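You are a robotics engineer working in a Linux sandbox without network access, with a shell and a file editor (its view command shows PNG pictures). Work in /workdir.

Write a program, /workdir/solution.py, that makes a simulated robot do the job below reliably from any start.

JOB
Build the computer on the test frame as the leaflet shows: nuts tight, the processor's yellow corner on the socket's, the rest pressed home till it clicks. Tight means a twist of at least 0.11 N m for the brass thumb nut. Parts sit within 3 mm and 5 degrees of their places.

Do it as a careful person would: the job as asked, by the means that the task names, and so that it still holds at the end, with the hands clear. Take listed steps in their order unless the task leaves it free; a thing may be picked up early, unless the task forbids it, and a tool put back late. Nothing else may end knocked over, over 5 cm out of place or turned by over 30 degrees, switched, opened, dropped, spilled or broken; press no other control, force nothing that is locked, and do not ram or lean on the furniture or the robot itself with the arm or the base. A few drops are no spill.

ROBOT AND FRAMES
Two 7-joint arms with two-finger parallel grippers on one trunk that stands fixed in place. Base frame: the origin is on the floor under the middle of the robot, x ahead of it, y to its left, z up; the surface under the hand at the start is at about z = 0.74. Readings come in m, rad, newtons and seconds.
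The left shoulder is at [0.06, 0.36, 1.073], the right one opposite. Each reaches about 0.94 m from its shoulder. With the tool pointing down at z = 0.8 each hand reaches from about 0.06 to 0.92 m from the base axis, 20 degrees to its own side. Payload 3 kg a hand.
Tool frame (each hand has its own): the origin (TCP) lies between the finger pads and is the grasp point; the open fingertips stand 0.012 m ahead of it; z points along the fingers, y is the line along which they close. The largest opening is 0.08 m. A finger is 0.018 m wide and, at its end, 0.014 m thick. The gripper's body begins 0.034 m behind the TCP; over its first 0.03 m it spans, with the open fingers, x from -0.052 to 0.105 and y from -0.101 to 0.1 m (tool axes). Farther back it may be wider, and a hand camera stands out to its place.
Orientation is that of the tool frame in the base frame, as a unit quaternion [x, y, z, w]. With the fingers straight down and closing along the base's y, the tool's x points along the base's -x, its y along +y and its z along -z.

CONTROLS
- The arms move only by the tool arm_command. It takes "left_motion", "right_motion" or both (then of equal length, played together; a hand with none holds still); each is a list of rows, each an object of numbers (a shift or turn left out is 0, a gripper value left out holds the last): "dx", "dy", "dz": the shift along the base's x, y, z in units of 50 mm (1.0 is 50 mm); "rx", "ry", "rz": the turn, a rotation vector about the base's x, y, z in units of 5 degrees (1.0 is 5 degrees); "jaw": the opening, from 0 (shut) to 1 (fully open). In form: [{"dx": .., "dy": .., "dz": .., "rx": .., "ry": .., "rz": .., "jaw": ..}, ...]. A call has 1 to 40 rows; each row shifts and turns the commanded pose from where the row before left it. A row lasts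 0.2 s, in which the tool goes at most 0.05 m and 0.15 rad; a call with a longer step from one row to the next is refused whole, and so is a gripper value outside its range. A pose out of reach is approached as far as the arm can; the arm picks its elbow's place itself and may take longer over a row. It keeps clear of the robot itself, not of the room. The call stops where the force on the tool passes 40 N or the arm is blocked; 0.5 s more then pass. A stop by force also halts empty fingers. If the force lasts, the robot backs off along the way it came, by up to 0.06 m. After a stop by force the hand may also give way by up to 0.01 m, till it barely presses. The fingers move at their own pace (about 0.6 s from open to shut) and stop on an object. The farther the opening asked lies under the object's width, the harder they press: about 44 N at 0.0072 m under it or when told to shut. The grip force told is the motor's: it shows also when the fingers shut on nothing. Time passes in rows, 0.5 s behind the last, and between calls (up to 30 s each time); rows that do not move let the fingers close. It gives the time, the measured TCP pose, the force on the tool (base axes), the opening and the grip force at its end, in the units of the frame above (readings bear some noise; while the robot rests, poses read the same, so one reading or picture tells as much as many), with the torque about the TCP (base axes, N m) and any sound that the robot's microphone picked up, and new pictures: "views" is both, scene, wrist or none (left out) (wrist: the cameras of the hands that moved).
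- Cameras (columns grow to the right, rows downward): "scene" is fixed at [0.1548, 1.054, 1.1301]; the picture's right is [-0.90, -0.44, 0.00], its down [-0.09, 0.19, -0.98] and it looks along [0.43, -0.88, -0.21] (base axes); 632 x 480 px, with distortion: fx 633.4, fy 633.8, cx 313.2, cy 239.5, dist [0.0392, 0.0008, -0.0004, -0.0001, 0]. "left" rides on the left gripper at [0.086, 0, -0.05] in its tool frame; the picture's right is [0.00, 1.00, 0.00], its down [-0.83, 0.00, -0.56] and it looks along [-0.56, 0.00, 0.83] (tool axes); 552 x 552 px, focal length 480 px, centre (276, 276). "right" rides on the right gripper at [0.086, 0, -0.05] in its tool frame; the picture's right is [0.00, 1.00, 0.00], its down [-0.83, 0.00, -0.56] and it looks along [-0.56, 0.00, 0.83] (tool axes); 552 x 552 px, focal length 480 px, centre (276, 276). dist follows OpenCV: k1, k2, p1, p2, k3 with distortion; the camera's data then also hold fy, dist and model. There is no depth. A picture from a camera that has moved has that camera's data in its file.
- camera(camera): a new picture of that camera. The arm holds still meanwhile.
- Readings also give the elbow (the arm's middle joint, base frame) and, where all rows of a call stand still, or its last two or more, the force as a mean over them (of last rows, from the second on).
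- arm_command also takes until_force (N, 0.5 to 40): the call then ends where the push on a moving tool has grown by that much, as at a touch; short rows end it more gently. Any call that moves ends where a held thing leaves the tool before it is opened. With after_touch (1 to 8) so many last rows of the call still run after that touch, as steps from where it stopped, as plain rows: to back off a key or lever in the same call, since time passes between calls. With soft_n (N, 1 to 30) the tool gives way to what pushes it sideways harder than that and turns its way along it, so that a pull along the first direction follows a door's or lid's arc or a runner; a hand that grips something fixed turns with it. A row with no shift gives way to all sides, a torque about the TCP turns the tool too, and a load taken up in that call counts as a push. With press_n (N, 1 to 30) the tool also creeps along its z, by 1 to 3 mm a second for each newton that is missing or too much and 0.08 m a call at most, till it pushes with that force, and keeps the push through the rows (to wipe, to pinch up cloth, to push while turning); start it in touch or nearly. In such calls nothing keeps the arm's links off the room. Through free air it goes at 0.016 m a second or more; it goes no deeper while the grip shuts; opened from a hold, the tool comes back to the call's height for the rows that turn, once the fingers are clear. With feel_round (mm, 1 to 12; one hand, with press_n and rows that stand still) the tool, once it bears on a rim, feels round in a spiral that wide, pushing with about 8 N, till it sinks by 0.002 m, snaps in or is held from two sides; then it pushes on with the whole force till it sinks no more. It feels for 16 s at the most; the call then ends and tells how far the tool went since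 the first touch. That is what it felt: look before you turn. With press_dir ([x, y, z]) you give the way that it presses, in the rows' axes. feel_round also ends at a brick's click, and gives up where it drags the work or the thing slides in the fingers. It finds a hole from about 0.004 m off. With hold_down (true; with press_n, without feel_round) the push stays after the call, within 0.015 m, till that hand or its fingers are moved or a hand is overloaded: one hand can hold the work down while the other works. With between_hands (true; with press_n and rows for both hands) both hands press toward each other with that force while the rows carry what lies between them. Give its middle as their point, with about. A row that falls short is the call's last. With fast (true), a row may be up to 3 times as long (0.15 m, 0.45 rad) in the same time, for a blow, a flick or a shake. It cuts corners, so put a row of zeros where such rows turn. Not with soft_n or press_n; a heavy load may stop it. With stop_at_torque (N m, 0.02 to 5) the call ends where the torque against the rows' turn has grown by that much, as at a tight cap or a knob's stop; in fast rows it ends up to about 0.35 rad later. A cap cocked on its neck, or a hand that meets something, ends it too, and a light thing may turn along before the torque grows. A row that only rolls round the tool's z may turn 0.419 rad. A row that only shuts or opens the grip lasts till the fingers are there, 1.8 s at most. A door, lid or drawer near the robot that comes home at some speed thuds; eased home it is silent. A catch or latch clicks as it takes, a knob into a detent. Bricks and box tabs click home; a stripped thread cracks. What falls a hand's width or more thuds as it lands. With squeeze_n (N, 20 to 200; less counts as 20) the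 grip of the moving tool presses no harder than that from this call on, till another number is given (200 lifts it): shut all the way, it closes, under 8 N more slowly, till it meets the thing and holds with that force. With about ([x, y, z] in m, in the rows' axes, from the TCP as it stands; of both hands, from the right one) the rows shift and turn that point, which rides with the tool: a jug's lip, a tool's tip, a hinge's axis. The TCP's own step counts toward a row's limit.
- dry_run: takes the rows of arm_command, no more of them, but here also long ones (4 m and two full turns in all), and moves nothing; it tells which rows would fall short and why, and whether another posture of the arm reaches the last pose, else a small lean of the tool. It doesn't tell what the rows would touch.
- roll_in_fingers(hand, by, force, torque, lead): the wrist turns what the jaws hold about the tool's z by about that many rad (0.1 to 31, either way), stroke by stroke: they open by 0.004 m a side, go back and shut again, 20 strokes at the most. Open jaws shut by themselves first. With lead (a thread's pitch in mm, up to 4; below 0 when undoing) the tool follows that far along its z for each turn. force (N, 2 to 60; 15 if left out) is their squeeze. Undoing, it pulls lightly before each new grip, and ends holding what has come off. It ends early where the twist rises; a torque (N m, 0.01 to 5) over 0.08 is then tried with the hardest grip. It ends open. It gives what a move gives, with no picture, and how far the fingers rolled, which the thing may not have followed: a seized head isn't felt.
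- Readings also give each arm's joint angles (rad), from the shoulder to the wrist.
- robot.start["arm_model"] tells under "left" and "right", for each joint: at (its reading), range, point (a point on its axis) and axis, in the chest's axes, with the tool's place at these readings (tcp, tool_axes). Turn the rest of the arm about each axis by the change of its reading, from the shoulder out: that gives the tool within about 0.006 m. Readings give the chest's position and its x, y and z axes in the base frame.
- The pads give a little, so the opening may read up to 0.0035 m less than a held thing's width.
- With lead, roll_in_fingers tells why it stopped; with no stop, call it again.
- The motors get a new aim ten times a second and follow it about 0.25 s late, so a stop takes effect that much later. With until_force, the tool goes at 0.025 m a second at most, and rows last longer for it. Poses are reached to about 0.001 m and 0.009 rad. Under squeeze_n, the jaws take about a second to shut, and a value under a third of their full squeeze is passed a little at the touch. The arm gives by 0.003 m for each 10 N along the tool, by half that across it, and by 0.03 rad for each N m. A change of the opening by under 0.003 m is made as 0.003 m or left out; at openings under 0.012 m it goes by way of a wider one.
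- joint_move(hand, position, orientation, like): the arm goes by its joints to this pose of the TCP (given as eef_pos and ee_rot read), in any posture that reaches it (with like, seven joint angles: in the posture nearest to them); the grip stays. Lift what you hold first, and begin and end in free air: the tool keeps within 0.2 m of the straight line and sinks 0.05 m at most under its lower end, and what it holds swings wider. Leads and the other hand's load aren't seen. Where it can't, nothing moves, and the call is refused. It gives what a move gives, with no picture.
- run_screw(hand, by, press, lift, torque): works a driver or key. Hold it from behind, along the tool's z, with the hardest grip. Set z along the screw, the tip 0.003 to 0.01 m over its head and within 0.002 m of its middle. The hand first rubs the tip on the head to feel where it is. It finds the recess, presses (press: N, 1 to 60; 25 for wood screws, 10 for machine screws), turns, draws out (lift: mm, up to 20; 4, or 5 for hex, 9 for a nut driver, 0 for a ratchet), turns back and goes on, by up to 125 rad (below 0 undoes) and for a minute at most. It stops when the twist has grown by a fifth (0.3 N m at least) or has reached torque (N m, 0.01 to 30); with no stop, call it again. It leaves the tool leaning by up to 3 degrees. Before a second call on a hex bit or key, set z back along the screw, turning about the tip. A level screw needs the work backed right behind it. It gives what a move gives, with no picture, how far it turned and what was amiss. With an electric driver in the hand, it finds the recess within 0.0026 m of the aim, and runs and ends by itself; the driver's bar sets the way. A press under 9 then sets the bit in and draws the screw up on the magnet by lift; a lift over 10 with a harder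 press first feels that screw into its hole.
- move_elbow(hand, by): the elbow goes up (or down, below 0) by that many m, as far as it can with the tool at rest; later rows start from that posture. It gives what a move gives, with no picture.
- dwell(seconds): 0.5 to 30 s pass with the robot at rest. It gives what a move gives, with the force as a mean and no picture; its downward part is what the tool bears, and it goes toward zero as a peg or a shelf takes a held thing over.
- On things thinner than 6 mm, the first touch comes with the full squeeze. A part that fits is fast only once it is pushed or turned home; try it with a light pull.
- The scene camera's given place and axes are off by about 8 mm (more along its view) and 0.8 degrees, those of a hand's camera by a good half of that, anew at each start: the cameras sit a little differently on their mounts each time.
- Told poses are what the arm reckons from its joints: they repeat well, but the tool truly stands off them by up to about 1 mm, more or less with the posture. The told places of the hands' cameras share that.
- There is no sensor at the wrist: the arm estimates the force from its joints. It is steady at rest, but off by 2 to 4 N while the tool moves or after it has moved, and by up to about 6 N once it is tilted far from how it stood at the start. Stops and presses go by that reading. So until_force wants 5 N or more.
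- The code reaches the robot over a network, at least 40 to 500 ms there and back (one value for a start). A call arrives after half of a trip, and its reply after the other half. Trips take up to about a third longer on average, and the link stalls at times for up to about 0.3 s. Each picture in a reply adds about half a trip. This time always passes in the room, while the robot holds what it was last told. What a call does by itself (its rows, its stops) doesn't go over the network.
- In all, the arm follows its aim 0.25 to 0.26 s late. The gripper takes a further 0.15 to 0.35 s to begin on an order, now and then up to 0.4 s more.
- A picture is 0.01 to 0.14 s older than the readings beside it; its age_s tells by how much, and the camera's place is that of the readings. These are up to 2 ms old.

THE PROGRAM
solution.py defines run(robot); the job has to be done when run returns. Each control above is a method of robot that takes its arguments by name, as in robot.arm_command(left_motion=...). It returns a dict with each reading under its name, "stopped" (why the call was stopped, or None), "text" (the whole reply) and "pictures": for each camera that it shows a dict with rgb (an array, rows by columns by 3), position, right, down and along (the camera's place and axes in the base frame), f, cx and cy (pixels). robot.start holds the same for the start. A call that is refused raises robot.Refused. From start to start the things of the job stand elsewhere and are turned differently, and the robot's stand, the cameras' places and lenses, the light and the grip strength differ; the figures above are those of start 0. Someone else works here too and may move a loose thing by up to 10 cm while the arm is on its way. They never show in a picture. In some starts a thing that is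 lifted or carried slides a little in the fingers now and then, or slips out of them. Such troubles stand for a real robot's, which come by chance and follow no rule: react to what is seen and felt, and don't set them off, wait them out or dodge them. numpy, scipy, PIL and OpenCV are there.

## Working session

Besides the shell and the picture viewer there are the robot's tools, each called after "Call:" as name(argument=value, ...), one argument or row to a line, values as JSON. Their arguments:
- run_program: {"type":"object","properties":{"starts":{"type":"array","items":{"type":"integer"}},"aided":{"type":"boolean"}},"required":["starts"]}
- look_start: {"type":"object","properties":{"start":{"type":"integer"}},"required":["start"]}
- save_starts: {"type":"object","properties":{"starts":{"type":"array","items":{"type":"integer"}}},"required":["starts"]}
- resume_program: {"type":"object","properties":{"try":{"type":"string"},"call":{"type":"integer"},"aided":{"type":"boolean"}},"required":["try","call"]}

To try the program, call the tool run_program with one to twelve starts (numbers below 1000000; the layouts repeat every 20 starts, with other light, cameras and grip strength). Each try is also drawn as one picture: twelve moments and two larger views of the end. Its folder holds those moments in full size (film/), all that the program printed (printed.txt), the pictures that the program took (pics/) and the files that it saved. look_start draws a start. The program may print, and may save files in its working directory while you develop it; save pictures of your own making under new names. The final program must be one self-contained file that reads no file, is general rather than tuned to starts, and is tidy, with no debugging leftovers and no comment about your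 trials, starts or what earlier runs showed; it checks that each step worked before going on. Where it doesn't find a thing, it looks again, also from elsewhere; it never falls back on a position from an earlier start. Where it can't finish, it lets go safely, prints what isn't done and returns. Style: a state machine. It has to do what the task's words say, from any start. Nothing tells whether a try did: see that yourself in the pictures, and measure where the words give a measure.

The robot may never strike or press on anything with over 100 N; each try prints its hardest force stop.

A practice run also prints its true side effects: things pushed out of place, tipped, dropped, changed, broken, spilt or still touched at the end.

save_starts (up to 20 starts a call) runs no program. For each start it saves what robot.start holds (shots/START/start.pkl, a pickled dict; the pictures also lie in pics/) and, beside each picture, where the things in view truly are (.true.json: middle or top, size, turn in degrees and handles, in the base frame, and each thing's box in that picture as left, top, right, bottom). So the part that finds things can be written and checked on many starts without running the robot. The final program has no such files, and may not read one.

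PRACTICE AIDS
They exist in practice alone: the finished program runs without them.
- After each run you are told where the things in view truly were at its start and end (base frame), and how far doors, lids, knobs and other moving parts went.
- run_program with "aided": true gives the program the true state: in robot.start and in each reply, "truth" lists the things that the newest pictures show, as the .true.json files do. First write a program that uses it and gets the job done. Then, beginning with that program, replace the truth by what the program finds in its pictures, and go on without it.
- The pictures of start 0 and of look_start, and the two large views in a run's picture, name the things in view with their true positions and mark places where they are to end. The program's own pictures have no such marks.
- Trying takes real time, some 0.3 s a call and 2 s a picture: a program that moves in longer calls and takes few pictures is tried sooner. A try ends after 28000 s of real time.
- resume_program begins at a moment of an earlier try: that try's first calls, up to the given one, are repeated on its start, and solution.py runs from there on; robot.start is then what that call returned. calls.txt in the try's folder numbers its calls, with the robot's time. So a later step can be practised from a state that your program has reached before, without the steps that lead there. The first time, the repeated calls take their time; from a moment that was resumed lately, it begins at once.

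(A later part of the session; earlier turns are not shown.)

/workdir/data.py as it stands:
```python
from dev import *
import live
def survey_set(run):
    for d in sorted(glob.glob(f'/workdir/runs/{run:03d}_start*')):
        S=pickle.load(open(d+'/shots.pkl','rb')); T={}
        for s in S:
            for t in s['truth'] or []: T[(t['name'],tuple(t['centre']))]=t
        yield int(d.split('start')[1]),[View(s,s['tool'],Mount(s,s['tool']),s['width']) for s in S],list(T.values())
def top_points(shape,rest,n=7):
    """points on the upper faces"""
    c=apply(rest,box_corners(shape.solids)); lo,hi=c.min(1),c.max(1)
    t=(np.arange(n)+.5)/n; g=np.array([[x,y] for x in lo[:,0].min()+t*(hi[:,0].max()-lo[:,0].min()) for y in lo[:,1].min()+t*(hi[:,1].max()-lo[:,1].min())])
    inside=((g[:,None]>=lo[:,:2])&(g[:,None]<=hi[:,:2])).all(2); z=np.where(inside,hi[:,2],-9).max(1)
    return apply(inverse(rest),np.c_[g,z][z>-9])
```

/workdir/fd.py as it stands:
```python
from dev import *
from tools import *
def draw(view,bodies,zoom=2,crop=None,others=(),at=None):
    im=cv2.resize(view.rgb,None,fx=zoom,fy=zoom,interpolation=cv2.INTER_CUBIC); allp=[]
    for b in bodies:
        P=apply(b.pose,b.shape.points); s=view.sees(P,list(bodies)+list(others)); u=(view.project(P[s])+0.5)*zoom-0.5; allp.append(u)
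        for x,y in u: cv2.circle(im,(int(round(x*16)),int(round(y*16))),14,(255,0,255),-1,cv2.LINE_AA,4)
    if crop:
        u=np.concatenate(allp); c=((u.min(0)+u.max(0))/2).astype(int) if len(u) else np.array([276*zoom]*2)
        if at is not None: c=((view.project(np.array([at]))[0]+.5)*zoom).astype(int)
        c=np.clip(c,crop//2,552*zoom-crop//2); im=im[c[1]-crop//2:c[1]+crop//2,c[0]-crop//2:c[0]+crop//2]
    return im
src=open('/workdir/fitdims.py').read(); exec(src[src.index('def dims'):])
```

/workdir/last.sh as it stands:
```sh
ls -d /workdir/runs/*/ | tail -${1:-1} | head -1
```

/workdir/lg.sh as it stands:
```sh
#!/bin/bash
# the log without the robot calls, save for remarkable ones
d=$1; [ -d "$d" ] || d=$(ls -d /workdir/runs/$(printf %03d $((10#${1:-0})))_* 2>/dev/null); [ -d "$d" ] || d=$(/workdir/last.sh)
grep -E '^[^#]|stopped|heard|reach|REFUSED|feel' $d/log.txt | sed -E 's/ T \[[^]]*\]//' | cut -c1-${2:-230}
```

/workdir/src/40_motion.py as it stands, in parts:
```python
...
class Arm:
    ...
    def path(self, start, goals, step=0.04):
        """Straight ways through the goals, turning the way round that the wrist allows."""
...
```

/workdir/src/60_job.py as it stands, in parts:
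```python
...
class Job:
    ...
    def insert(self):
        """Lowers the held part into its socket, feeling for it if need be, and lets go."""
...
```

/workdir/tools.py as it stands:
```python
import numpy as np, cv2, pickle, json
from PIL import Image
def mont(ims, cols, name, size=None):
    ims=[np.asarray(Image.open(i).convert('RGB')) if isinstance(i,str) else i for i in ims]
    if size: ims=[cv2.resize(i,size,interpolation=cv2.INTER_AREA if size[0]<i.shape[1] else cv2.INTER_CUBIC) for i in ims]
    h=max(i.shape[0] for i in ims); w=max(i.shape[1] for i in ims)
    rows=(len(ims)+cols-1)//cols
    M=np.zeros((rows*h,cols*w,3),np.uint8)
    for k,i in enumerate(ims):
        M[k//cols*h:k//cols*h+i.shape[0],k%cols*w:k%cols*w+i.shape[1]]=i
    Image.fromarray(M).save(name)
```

```bash
cd /workdir && cut -c1-220 runs/026_start20/log.txt | head -90; ./lg.sh 25 200 | grep -v "settled\|follow\|detect" | head -150
```

```text
BEGIN 19:00:14
== survey:mainboard try 0 real 0 call 0
#1 t=1 l arm_ motion=4 | 620.4 232.4 1148.1 ypr 0.0 0.0 0.0 F [0.3, 0.7, 0.4] T [-0.03, 0.03, -0.05] w 79.9/0
#2 t=4 l arm_ motion=11 | 420.3 249.6 1147.6 ypr -0.1 19.8 -0.0 F [0.9, 0.0, 0.4] T [0.18, 0.22, 0.03] w 79.9/0
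#3 shot 0 left survey:mainboard
    detect test frame [('691.00 -6.00 740.00 / -180.00 0.00 0.00', 0.0)] 0.0s
    detect mainboard tray [] 0.0s
    detect component tray [('639.00 -298.00 740.00 / -92.00 0.00 0.00', 0.0)] 0.0s
    detect leaflet [] 0.0s
#4 t=8 l arm_ motion=11 | 480.0 380.1 1055.2 ypr 0.1 0.0 0.0 F [-0.3, 1.1, 1.0] T [-0.08, -0.07, 0.01] w 79.9/0
#5 t=9 r arm_ motion=4 | 497.7 -245.6 1149.0 ypr 0.0 0.0 0.0 F [-1.8, -0.1, -1.5] T [0.16, -0.22, 0.2] w 79.9/0
#6 t=12 r arm_ motion=11 | 421.5 -50.4 1148.5 ypr -0.0 20.0 -0.2 F [-2.2, -1.6, -1.3] T [0.16, -0.28, -0.06] w 79.9/0
#7 shot 1 right survey:mainboard
    detect mainboard tray [('651.00 254.00 740.00 / -88.00 0.00 0.00', 0.0)] 0.0s
    detect leaflet [] 0.0s
#8 t=17 r arm_ motion=14 | 421.3 -380.8 1148.3 ypr -0.0 20.0 -0.2 F [-4.3, 1.5, -0.2] T [-0.21, -0.56, -0.07] w 79.9/0
#9 shot 2 right survey:mainboard
    detect leaflet [] 0.0s
#10 t=20 r arm_ motion=10 | 500.6 -430.1 1055.3 ypr 0.2 -0.2 -0.0 F [-0.2, -0.6, -0.4] T [0.2, -0.27, 0.1] w 79.9/0
#11 t=21 l arm_ motion=3 | 479.7 379.9 1126.9 ypr 0.1 -0.1 -0.0 F [-0.5, 0.4, 0.7] T [-0.07, -0.08, -0.18] w 79.9/0
#12 t=25 l arm_ motion=15 | 577.0 0.2 1127.1 ypr 0.1 8.0 -0.1 F [0.6, -0.7, -0.1] T [0.19, 0.17, -0.11] w 79.9/0
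#13 shot 3 left survey:mainboard
    detect leaflet [] 0.0s
#14 t=27 l arm_ motion=2 | 577.2 0.3 1148.2 ypr 0.1 7.9 -0.1 F [0.3, -0.4, 0.0] T [0.08, 0.11, -0.14] w 79.9/0
#15 t=30 l arm_ motion=13 | 640.2 299.2 1148.1 ypr -0.1 20.1 0.2 F [0.0, -0.8, 0.8] T [0.15, 0.05, -0.05] w 79.9/0
#16 shot 4 left survey:mainboard
    detect leaflet [] 0.0s
#17 t=32 r arm_ motion=4 | 500.6 -430.7 1148.3 ypr 0.2 -0.2 -0.0 F [-2.8, 1.5, -1.0] T [-0.28, -0.44, 0.04] w 79.9/0
#18 t=35 r arm_ motion=10 | 640.8 -349.6 1148.3 ypr 0.0 20.0 0.2 F [-2.9, -1.2, -0.4] T [0.16, -0.48, -0.15] w 79.9/0
#19 shot 5 right survey:mainboard
    follow component tray 1v 0.26 @ 640.86 -300.07 739.28 / -92.65 -0.08 0.19 d 1.42 0.82 -0.72 / -0.03 0.04 -0.21 0.0s
    detect leaflet [] 0.0s
#20 t=40 l arm_ motion=15 | 340.4 549.4 1147.6 ypr -0.1 20.1 0.2 F [-0.2, -0.8, 0.7] T [0.16, -0.03, -0.01] w 79.9/0
#21 shot 6 left survey:mainboard
    detect leaflet [] 0.0s
#22 t=42 r arm_ motion=2 | 641.3 -350.5 1148.6 ypr 0.0 20.0 0.2 F [-3.7, -0.5, -1.9] T [0.13, -0.52, 0.15] w 79.9/0
#23 t=45 r arm_ motion=16 | 340.3 -620.5 1148.6 ypr 0.0 20.0 0.2 F [-1.7, -1.2, -1.9] T [0.11, -0.09, -0.16] w 79.9/0
#24 shot 7 right survey:mainboard
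    detect leaflet [] 0.0s
#25 t=50 l arm_ motion=15 | 600.2 255.2 1130.6 ypr -0.0 22.0 -0.2 F [0.9, -0.2, 0.6] T [0.11, 0.09, -0.02] w 79.9/0
#26 shot 8 left survey:mainboard
    follow mainboard 1v 0.28 @ 612.14 234.04 754.47 / -87.23 -0.04 -0.02 d -9.87 1.09 -0.58 / -0.04 0.02 0.77 0.1s
    detect mainboard [('622.00 232.95 755.05 / -88.00 0.00 0.00', 0.0)] 0.1s
    follow thumb nut 1v 0.24 @ 740.71 329.02 743.98 / -88.00 0.00 0.00 d -8.29 2.02 -0.07 / 0.00 -0.00 0.00 0.0s
    follow thumb nut 1v 0.21 @ 742.56 272.94 743.90 / -88.00 0.00 0.00 d -8.44 0.94 -0.15 / 0.00 -0.00 -0.00 0.0s
    follow thumb nut 1v 0.28 @ 744.43 217.16 744.07 / -88.00 -0.00 0.00 d -8.57 0.16 0.02 / -0.00 -0.00 -0.00 0.0s
    follow thumb nut 1v 0.22 @ 746.15 161.15 744.00 / -88.00 -0.00 0.00 d -8.85 -0.85 -0.05 / -0.00 -0.00 0.00 0.0s
    detect thumb nut [('749.00 327.00 744.05 / -88.00 0.00 0.00', 0.0), ('751.00 272.00 744.05 / -88.00 0.00 0.00', 0.0), ('753.00 217.00 744.05 / -88.00 0.00 0.00', 0.0), ('755.00 162.00 744.05 / -88.00 0.00 0.00', 0.0)
#27 t=55 r arm_ motion=16 | 599.5 -301.6 1130.7 ypr -0.3 21.8 -0.2 F [-2.2, -0.1, 1.0] T [-0.08, -0.29, -0.03] w 79.9/0
#28 shot 9 right survey:mainboard
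    follow component tray 1v 0.29 @ 636.16 -295.38 740.72 / -92.44 -0.10 0.11 d -3.28 5.51 0.72 / -0.05 0.12 -0.00 0.1s
    detect processor [('550.93 -304.59 752.90 / -92.75 -0.00 -0.01', 0.57)] 0.0s
    detect chipset cooler [('717.37 -218.34 744.10 / -92.20 -0.02 0.00', 0.8)] 0.0s
    detect heat sink [('548.59 -377.56 744.30 / -92.33 0.01 0.02', 0.54)] 0.0s
    detect fan [('636.59 -381.24 744.25 / -92.64 0.02 -0.04', 0.58)] 0.0s
    detect power module [('639.62 -308.25 744.15 / -92.54 0.02 0.00', 0.72)] 0.0s
    detect memory module [('590.35 -202.77 741.65 / -92.27 0.00 -0.01', 0.72), ('587.68 -242.03 741.65 / -92.28 -0.02 -0.01', 0.62)] 0.1s
    detect graphics card [('739.99 -347.45 743.65 / -92.34 0.09 0.13', 0.38)] 0.1s
== recover:mainboard try 1 real 37 call 28
== find:mainboard try 1 real 37 call 28
!! TROUBLE find there is no free way for the left hand
== recover:mainboard try 2 real 38 call 28
== find:mainboard try 2 real 38 call 28
!! TROUBLE find there is no free way for the left hand
== recover:mainboard try 3 real 38 call 28
== find:mainboard try 3 real 38 call 28
!! TROUBLE find there is no free way for the left hand
== recover:mainboard try 4 real 38 call 28
== find:mainboard try 4 real 38 call 28
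!! TROUBLE find there is no free way for the left hand
== recover:mainboard try 5 real 38 call 28
== find:mainboard try 5 real 38 call 28
!! TROUBLE find there is no free way for the left hand
== recover:mainboard try 6 real 39 call 28
== find:mainboard try 6 real 39 call 28
!! TROUBLE find there is no free way for the left hand
== recover:mainboard try 7 real 39 call 28
== finish:mainboard try 7 real 39 call 28
#29 t=61 l arm_ motion=13 | 499.8 425.5 990.1 ypr -0.1 0.0 0.0 F [0.6, -0.1, 0.6] T [0.09, 0.01, 0.03] w 79.9/0
#30 t=64 r arm_ motion=13 | 499.9 -435.5 989.9 ypr 0.2 -0.0 0.2 F [-3.0, -0.4, -1.9] T [0.1, -0.45, 0.25] w 79.9/0
END real 43
== survey:mainboard try 0 real 0 call 0
== choose:mainboard try 0 real 37 call 14
== find:mainboard try 0 real 37 call 14
== pick:mainboard try 0 real 42 call 16
    plan 0.34 left hold -73.30 0.00 29.00 / 90.00 0.00 0.00 open 36.0 yaw 9 INSERT
    calibrated True 7 0.65 409.35 281.41 754.54 / -80.57 0.14 -0.02 mount 4.86 2.46 -1.73 / 0.17 -0.37 -0.19
== find:mainboard try 0 real 88 call 33
== pick:mainboard try 0 real 102 call 36
    plan 0.34 left hold -73.30 0.00 29.00 / 90.00 0.00 0.00 open 36.0 yaw 9 INSERT
    examine mainboard 1v 0.72 @ 409.56 280.85 754.60 / -80.53 0.01 -0.12 d 0.39 -0.29 0.06 / -0.20 -0.17 0.02 1.2s
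    examine mainboard 2v 0.65/0.52 @ 409.53 280.94 754.92 / -80.53 -0.03 -0.11 d -0.04 0.09 0.32 / -0.04 -0.02 0.00 0.1s
    grip -0.15 -0.02 -0.29 / 0.23 -0.11 0.09 seen -0.38 -0.02 -0.18 / 0.23 0.18 0.09 0.51
== insert:mainboard try 0 real 144 call 46
    watch_load mainboard 1v 0.37 @ 381.63 -83.78 835.90 / -86.17 0.16 0.91 d 0.83 0.01 0.57 / 0.12 -1.19 0.02 0.1s
    watch_load mainboard 1v 0.41 @ 381.40 -83.91 835.49 / -86.25 -0.19 0.14 d 0.60 -0.13 0.16 / -0.28 -0.44 -0.06 1.9s
    sight_base test frame 1v 0.49 @ 429.11 -25.48 739.92 / -85.60 -0.04 0.13 d 1.99 4.50 -0.08 / -0.00 -0.00 0.32 0.1s
    insert test frame 1v 0.70 @ 429.12 -25.56 739.92 / -85.49 -0.00 -0.00 d 0.01 -0.08 -0.00 / -0.00 0.00 0.11 0.0s
    insert test frame 2v 0.37/0.30 @ 429.05 -25.55 739.84 / -85.60 0.01 0.02 d -0.07 -0.08 -0.07 / 0.01 -0.02 0.00 0.0s
    on seat mainboard 0.37 -0.45 0.59 / -0.10 -0.22 -0.08 0.65
== inspect:mainboard try 0 real 205 call 60
    examine mainboard 1v 0.53 @ 429.09 -25.63 765.19 / -85.48 0.01 -0.13 d 0.46 0.33 -0.85 / 0.22 0.07 0.22 1.1s
    examine mainboard 2v 0.51/0.47 @ 429.09 -25.70 765.55 / -85.48 0.12 -0.24 d -0.01 -0.07 0.37 / 0.11 0.12 -0.01 0.2s
    on seat mainboard 0.15 0.03 0.11 / 0.11 0.12 -0.24 0.51
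== choose:mainboard try 0 real 222 call 65
== find:thumb nut try 0 real 222 call 65
== pick:thumb nut try 0 real 235 call 69
    plan 0.54 left hold 0.00 0.00 20.50 / 45.00 0.00 0.00 open 28.0 yaw -36 INSERT
    examine thumb nut 1v 0.59 @ 523.13 390.69 743.45 / -75.00 -0.00 -0.00 d 0.10 -0.49 -0.60 / -0.00 0.00 6.00 0.1s
    examine thumb nut 2v 0.43/0.33 @ 522.97 390.84 744.51 / -75.00 -0.02 0.01 d -0.16 0.15 1.06 / -0.01 -0.02 -0.00 0.1s
    grip -0.11 -0.02 0.09 / -0.03 0.09 -0.00 seen 0.16 -0.02 0.10 / -0.03 -0.42 -0.00 0.48
== insert:thumb nut try 0 real 262 call 78
    sight_base base 1v 0.54 @ 429.18 -25.44 765.33 / -85.37 0.05 -0.08 d 0.10 0.26 -0.23 / 0.04 0.09 0.12 0.2s
    insert base 1v 0.45 @ 429.86 -25.43 765.15 / -85.61 -0.16 0.28 d 0.67 0.01 -0.18 / -0.14 -0.29 -0.24 0.0s
    insert base 2v 0.53/0.48 @ 429.30 -25.52 765.56 / -85.41 0.06 -0.12 d 0.12 -0.08 0.23 / 0.05 0.12 -0.04 0.1s
    on seat thumb nut -0.50 0.23 8.65 / 0.06 -0.07 0.01 0.43
#86 t=170 l arm_ motion=3 ress_n=8 ss_dir=[0, 0, -1] _round=2 | 346.6 45.6 790.2 ypr -39.9 0.0 0.0 F [0.8, 0.7, -0.2] w 14.2/26 the left tool went since the first touch: [0.0005, -0.0003, -0.0009] sto
    on seat thumb nut -0.45 0.30 4.05 / 0.53 0.08 -0.04 0.43
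== inspect:thumb nut try 0 real 335 call 88
    examine thumb nut 1v 0.61 @ 346.21 45.54 769.50 / -85.06 0.09 -0.04 d -0.44 0.00 -0.11 / 0.01 -0.00 -0.18 0.1s
    examine thumb nut 2v 0.53/0.46 @ 346.27 45.68 769.75 / -85.22 0.09 -0.04 d 0.06 0.14 0.26 / -0.00 -0.01 -0.15 0.0s
    inspect base 2v 0.53/0.47 @ 429.18 -25.69 765.70 / -85.41 0.18 -0.15 d -0.12 -0.17 0.14 / 0.17 0.16 -0.00 0.2s
    on seat thumb nut -0.78 0.06 4.05 / 0.19 0.09 -0.04 0.53
== screw:thumb nut try 0 real 348 call 93
    arc (np.float64(17.256470839501162), np.float64(3.839724354387525))
#116 t=314 l roll by=3.84 force=15 torque=0.14 lead=0.7 | 346.0 46.4 786.7 ypr -100.0 -0.0 -0.2 F [1.6, -1.3, -0.1] w 24.4/0 fingers rolled: 2.95 strokes: 3 stopped: the twist at the wrist rose to the
#120 t=339 l roll by=0.6 force=15 torque=0.14 lead=0.7 | 346.0 46.3 785.8 ypr -13.2 -0.2 0.0 F [0.1, 0.0, -0.4] w 25.5/0 fingers rolled: 0.332 strokes: 2 stopped: the twist at the wrist rose to the to
== inspect:thumb nut try 0 real 786 call 122
    examine thumb nut 1v 0.58 @ 346.45 45.98 765.05 / -91.41 0.00 -0.02 d 0.18 1.08 -0.66 / 0.00 0.02 -6.00 0.1s
    examine thumb nut 2v 0.49/0.39 @ 346.18 46.20 766.11 / -91.50 0.02 -0.01 d -0.27 0.22 1.07 / 0.01 -0.01 -0.09 0.0s
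    inspect base 2v 0.51/0.50 @ 429.18 -25.39 765.77 / -85.43 0.11 -0.11 d -0.01 0.30 0.07 / 0.10 0.11 -0.02 0.1s
    on seat thumb nut -0.98 -0.03 0.34 / -6.07 0.02 -0.01 0.49
== choose:thumb nut try 0 real 796 call 127
== find:processor try 0 real 796 call 127
== pick:processor try 0 real 805 call 130
    plan 1.94 right hold 0.00 0.00 12.40 / 180.00 0.00 0.00 open 45.4 yaw 92 INSERT
    calibrated True 7 0.56 428.40 -25.42 765.14 / -85.70 0.08 -0.00 mount 0.08 2.40 -1.39 / 0.03 0.53 -0.10
== find:processor try 0 real 850 call 147
== pick:processor try 0 real 859 call 150
    plan 1.91 right hold 0.00 0.00 12.40 / 180.00 0.00 0.00 open 45.4 yaw 92 INSERT
    examine processor 1v 0.52 @ 355.22 -324.43 752.61 / -88.08 0.02 -0.07 d 0.13 0.43 -0.29 / 0.03 0.04 0.16 0.2s
    examine processor 2v 0.56/0.54 @ 355.21 -324.34 752.55 / -88.00 0.06 -0.16 d -0.01 0.10 -0.07 / 0.03 0.09 0.08 0.0s
    grip -0.06 0.26 -0.65 / -0.26 0.02 0.24 seen -0.02 0.26 -0.71 / -0.26 -0.24 0.24 0.47
== insert:processor try 0 real 887 call 159
    sight_base base 1v 0.64 @ 428.41 -25.04 764.64 / -85.64 0.16 -0.00 d 0.00 0.38 -0.50 / 0.08 0.01 0.07 0.1s
    insert base 1v 0.48 @ 427.98 -25.45 765.24 / -85.62 0.03 -0.08 d -0.43 -0.41 0.60 / 0.03 0.08 0.02 0.0s
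    insert base 2v 0.57/0.47 @ 428.14 -25.32 764.88 / -85.63 0.05 -0.00 d -0.27 -0.28 0.24 / 0.05 0.01 0.01 0.1s
    on seat processor 0.26 0.16 1.51 / 0.01 0.05 -0.01 0.56
== inspect:processor try 0 real 922 call 169
    examine processor 1v 0.61 @ 448.89 -4.03 768.09 / -85.65 0.11 -0.00 d 0.16 -0.07 -1.46 / 0.05 -0.01 -0.03 0.3s
    examine processor 2v 0.63/0.63 @ 448.94 -3.97 768.15 / -85.67 0.19 -0.01 d 0.05 0.06 0.06 / 0.09 0.02 -0.02 0.0s
    inspect base 2v 0.50/0.46 @ 428.11 -25.57 765.09 / -85.60 -0.04 -0.14 d -0.03 -0.25 0.21 / -0.05 0.13 0.03 0.2s
    on seat processor 0.06 0.43 -0.09 / -0.06 0.19 -0.01 0.63
== choose:processor try 0 real 933 call 174
== find:chipset cooler try 0 real 933 call 174
== pick:chipset cooler try 0 real 949 call 178
    plan 1.26 left hold 0.00 0.00 19.00 / 0.00 0.00 0.00 open 34.0 yaw -88 INSERT
    examine chipset cooler 1v 0.75 @ 517.84 -224.91 743.93 / -88.02 0.02 0.05 d -0.31 -0.12 -0.17 / 0.03 0.00 0.14 0.2s
    examine chipset cooler 2v 0.68/0.60 @ 517.97 -225.03 743.87 / -87.99 0.03 0.01 d 0.13 -0.12 -0.06 / 0.01 0.04 0.04 0.0s
    grip 0.17 -0.11 -0.47 / -0.04 -0.29 -0.05 seen -0.00 -0.11 -0.65 / -0.04 0.06 -0.05 0.6
== insert:chipset cooler try 0 real 988 call 189
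#190 t=471 l arm_ motion=15 | 517.9 -224.5 935.3 ypr -88.1 0.2 -0.2 F [0.3, -0.7, -0.8] w 0.0/20 heard: thud stopped in row 5 (left hand): the held thing left the tool; the commanded pose is now the m
!! TROUBLE insert the left hand was stopped on its way
== recover:chipset cooler try 1 real 991 call 190
== find:chipset cooler try 1 real 1008 call 194
== pick:chipset cooler try 1 real 1014 call 196
    plan 1.85 left hold 0.00 0.00 19.00 / 0.00 0.00 0.00 open 34.0 yaw -69 INSERT
    examine chipset cooler 1v 0.67 @ 522.77 -211.73 744.30 / -68.12 -0.06 -0.01 d 0.18 -0.23 0.20 / -0.02 0.00 0.50 0.2s
    examine chipset cooler 2v 0.59/0.51 @ 522.86 -211.61 744.00 / -68.08 -0.06 -0.01 d 0.10 0.11 -0.30 / -0.01 0.00 0.04 0.1s
    grip -0.35 -0.16 0.30 / -0.02 0.16 -0.08 seen -0.52 -0.16 0.03 / -0.02 0.51 -0.08 0.6
== insert:chipset cooler try 1 real 1051 call 207
    sight_base base 1v 0.55 @ 428.37 -25.53 764.93 / -85.52 0.03 -0.13 d 0.08 0.64 -0.16 / 0.02 -0.03 0.18 0.1s
    insert base 1v 0.38 @ 428.59 -25.82 765.44 / -85.32 0.17 0.04 d 0.22 -0.29 0.51 / 0.17 -0.02 0.20 0.0s
    insert base 2v 0.49/0.35 @ 428.43 -25.83 765.04 / -85.40 0.08 0.00 d 0.06 -0.31 0.10 / 0.08 0.00 0.12 0.1s
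    on seat chipset cooler -0.13 -0.06 0.86 / -0.23 -0.00 0.01 0.59
== inspect:chipset cooler try 1 real 1079 call 224
    examine chipset cooler 1v 0.72 @ 390.85 -8.46 768.98 / -85.59 0.04 -0.01 d -0.02 0.20 0.98 / 0.04 0.02 0.03 0.2s
    examine chipset cooler 2v 0.60/0.50 @ 390.89 -8.33 768.97 / -85.57 0.11 -0.02 d 0.04 0.13 -0.01 / 0.07 0.02 0.02 0.1s
    inspect base 2v 0.60/0.57 @ 428.38 -25.61 765.58 / -85.38 0.23 0.06 d -0.05 0.22 0.55 / 0.23 -0.04 0.02 0.2s
    on seat chipset cooler -0.24 0.02 1.29 / -0.19 0.11 -0.02 0.6
== push:chipset cooler try 1 real 1084 call 229
#240 t=554 l arm_ motion=2 views=none | 391.3 -8.4 795.3 ypr -85.1 0.2 0.0 F [-4.6, 4.9, 21.1] w 0.0/20 heard: snap
== inspect:chipset cooler try 1 real 1094 call 241
    examine chipset cooler 1v 0.71 @ 390.57 -8.25 767.47 / -85.36 0.12 -0.02 d -0.31 0.09 -0.03 / 0.02 -0.00 0.21 0.4s
    examine chipset cooler 2v 0.61/0.50 @ 390.78 -8.13 767.71 / -85.38 0.12 -0.03 d 0.21 0.12 0.24 / -0.01 0.01 -0.01 0.0s
    inspect base 2v 0.62/0.61 @ 428.46 -25.73 765.55 / -85.32 0.19 0.01 d 0.09 -0.12 -0.03 / 0.19 0.01 0.06 0.1s
    on seat chipset cooler -0.62 -0.12 0.06 / -0.06 0.12 -0.03 0.61
== choose:chipset cooler try 1 real 1100 call 246
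== find:heat sink try 0 real 1100 call 246
== pick:heat sink try 0 real 1105 call 249
    plan 0.70 right hold 0.00 0.00 26.00 / 180.00 0.00 0.00 open 63.8 yaw 92 INSERT
    examine heat sink 1v 0.71 @ 358.71 -399.58 743.75 / -88.32 0.01 0.06 d 0.53 0.18 -0.55 / -0.01 -0.03 -0.07 0.6s
    examine heat sink 2v 0.72/0.69 @ 358.53 -399.58 743.86 / -88.31 -0.03 0.10 d -0.19 0.00 0.11 / -0.03 -0.04 0.01 0.1s
!! TROUBLE pick the fingers did not get the heat sink
== recover:heat sink try 1 real 1117 call 258
== find:heat sink try 1 real 1119 call 260
== pick:heat sink try 1 real 1123 call 263
    plan 0.87 right hold 0.00 0.00 26.00 / 180.00 0.00 0.00 open 63.8 yaw 92 INSERT
    examine heat sink 1v 0.71 @ 358.16 -399.07 743.73 / -88.30 -0.01 0.11 d -0.04 -0.01 -0.13 / 0.01 -0.00 -0.11 0.6s
    examine heat sink 2v 0.73/0.69 @ 358.18 -399.08 743.93 / -88.32 -0.03 0.10 d 0.03 -0.00 0.20 / -0.02 0.01 -0.02 0.0s
!! TROUBLE pick the fingers did not get the heat sink
== recover:heat sink try 2 real 1134 call 271
== find:heat sink try 2 real 1136 call 273
== pick:heat sink try 2 real 1141 call 276
    plan 1.19 right hold 0.00 0.00 26.00 / 90.00 0.00 0.00 open 63.8 yaw 2 INSERT
    examine heat sink 1v 0.68 @ 357.65 -398.66 743.64 / -88.32 -0.03 0.19 d 0.40 0.52 -0.29 / 0.01 -0.08 -0.10 0.6s
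    examine heat sink 2v 0.72/0.69 @ 357.56 -398.57 743.80 / -88.32 -0.07 0.09 d -0.08 0.09 0.16 / -0.04 0.10 0.00 0.1s
!! TROUBLE pick the fingers did not get the heat sink
== recover:heat sink try 3 real 1151 call 284
== find:heat sink try 3 real 1152 call 286
== pick:heat sink try 3 real 1157 call 290
    plan 1.32 right hold 0.00 0.00 26.00 / -90.00 0.00 0.00 open 63.8 yaw -178 INSERT
#291 t=662 r arm_ motion=34 | 313.6 -398.9 940.3 ypr -178.1 0.1 -0.1 F [-1.1, -0.4, -0.6] w 63.8/0 right hand out of reach, approached as far as the arm can: row 31 (row 31: the arm would meet the rob
!! TROUBLE pick the right hand was stopped on its way
== recover:heat sink try 4 real 1162 call 291
== find:heat sink try 4 real 1162 call 291
== pick:heat sink try 4 real 1170 call 295
    plan 1.44 right hold 0.00 0.00 26.00 / 180.00 0.00 0.00 open 63.8 yaw 92 INSERT
    examine heat sink 1v 0.73 @ 357.16 -398.83 743.68 / -88.28 -0.03 0.11 d -0.14 0.33 -0.13 / 0.03 -0.00 -0.08 0.6s
    examine heat sink 2v 0.74/0.71 @ 357.19 -398.88 743.80 / -88.29 -0.02 0.11 d 0.03 -0.06 0.13 / 0.01 0.01 -0.01 0.1s
!! TROUBLE pick the fingers did not get the heat sink
== recover:heat sink try 5 real 1183 call 303
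== find:heat sink try 5 real 1185 call 305
== pick:heat sink try 5 real 1190 call 308
    plan 1.71 right hold 0.00 0.00 26.00 / 90.00 0.00 0.00 open 63.8 yaw 2 INSERT
    examine heat sink 1v 0.73 @ 356.67 -398.64 743.79 / -88.29 -0.04 0.07 d -0.08 0.33 -0.01 / -0.02 0.04 -0.09 0.4s
    examine heat sink 2v 0.69/0.66 @ 356.74 -398.62 743.97 / -88.29 -0.14 0.03 d 0.06 0.02 0.18 / -0.09 0.04 -0.00 0.1s
!! TROUBLE pick the fingers did not get the heat sink
== recover:heat sink try 6 real 1200 call 316
== find:heat sink try 6 real 1202 call 318
== pick:heat sink try 6 real 1207 call 322
```

View /workdir/start0/pics/000_scene.png

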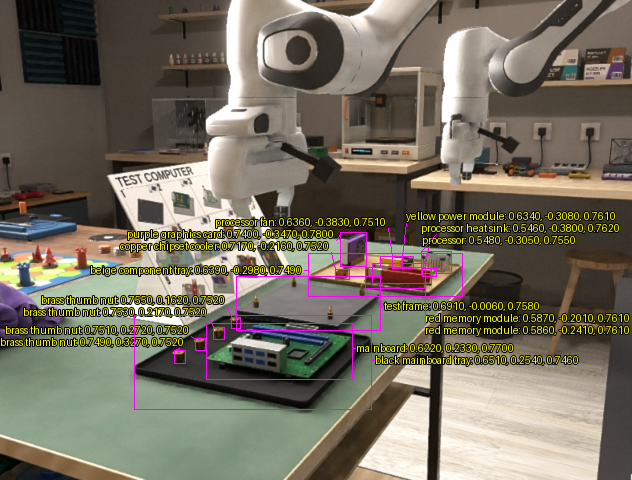

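```bash
cd /workdir && cat > tmp/a.py <<'E'
import sys; sys.path.insert(0,'/workdir')
from data import *
from fd import draw,mont
ims=[]
for st,views,T in survey_set(26):
    L=[t for t in T if 'leaflet' in t['name']]; F=[t for t in T if 'frame' in t['name']]
    print(st,len(views),[(t['centre'],t['yaw']) for t in L],[(t['centre'],t['yaw']) for t in F])
    if st in (20,27): ims+=[v.rgb for v in views[:5]]
mont(ims,5,'tmp/a.png',(380,380))
E
python3 tmp/a.py; cat start0/pics/000_left.json; ls shots | head -30
```

```text
20 10 [] [([0.691, -0.006, 0.758], -180.0)]
21 7 [([0.712, -0.163, 0.873], -86.0)] [([0.445, -0.163, 0.758], -89.0)]
22 7 [([0.882, 0.028, 0.873], -89.0)] [([0.588, 0.04, 0.758], -161.0)]
23 7 [([0.797, -0.101, 0.873], -95.0)] [([0.483, -0.066, 0.758], -78.0)]
24 7 [([0.683, -0.115, 0.873], -94.0)] [([0.365, -0.16, 0.758], -177.0)]
25 7 [([0.717, -0.098, 0.873], -90.0)] [([0.417, -0.122, 0.758], 169.0)]
26 7 [([0.69, -0.168, 0.873], -93.0)] [([0.41, -0.159, 0.758], -82.0)]
27 7 [([0.715, -0.037, 0.873], -90.0)] [([0.468, -0.014, 0.758], -109.0)]
28 7 [([0.695, -0.206, 0.873], -85.0)] [([0.382, -0.173, 0.758], -91.0)]
29 7 [([0.732, -0.016, 0.873], -89.0)] [([0.443, -0.018, 0.758], 77.0)]
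31 7 [([0.781, 0.032, 0.873], -95.0)] [([0.505, 0.023, 0.758], -91.0)]
32 7 [([0.717, -0.037, 0.873], -92.0)] [([0.458, -0.004, 0.758], -76.0)]
{"position": [0.5088, 0.3195, 1.0321], "right": [-0.002, 1.0, -0.0012], "down": [0.8264, 0.0024, 0.5631], "along": [0.5631, 0.0002, -0.8264], "f": 480.0, "cx": 276.0, "cy": 276.0, "age_s": 0.047}0
1
10
11
12
13
14
15
16
17
18
19
2
3
4
5
6
7
8
9
```

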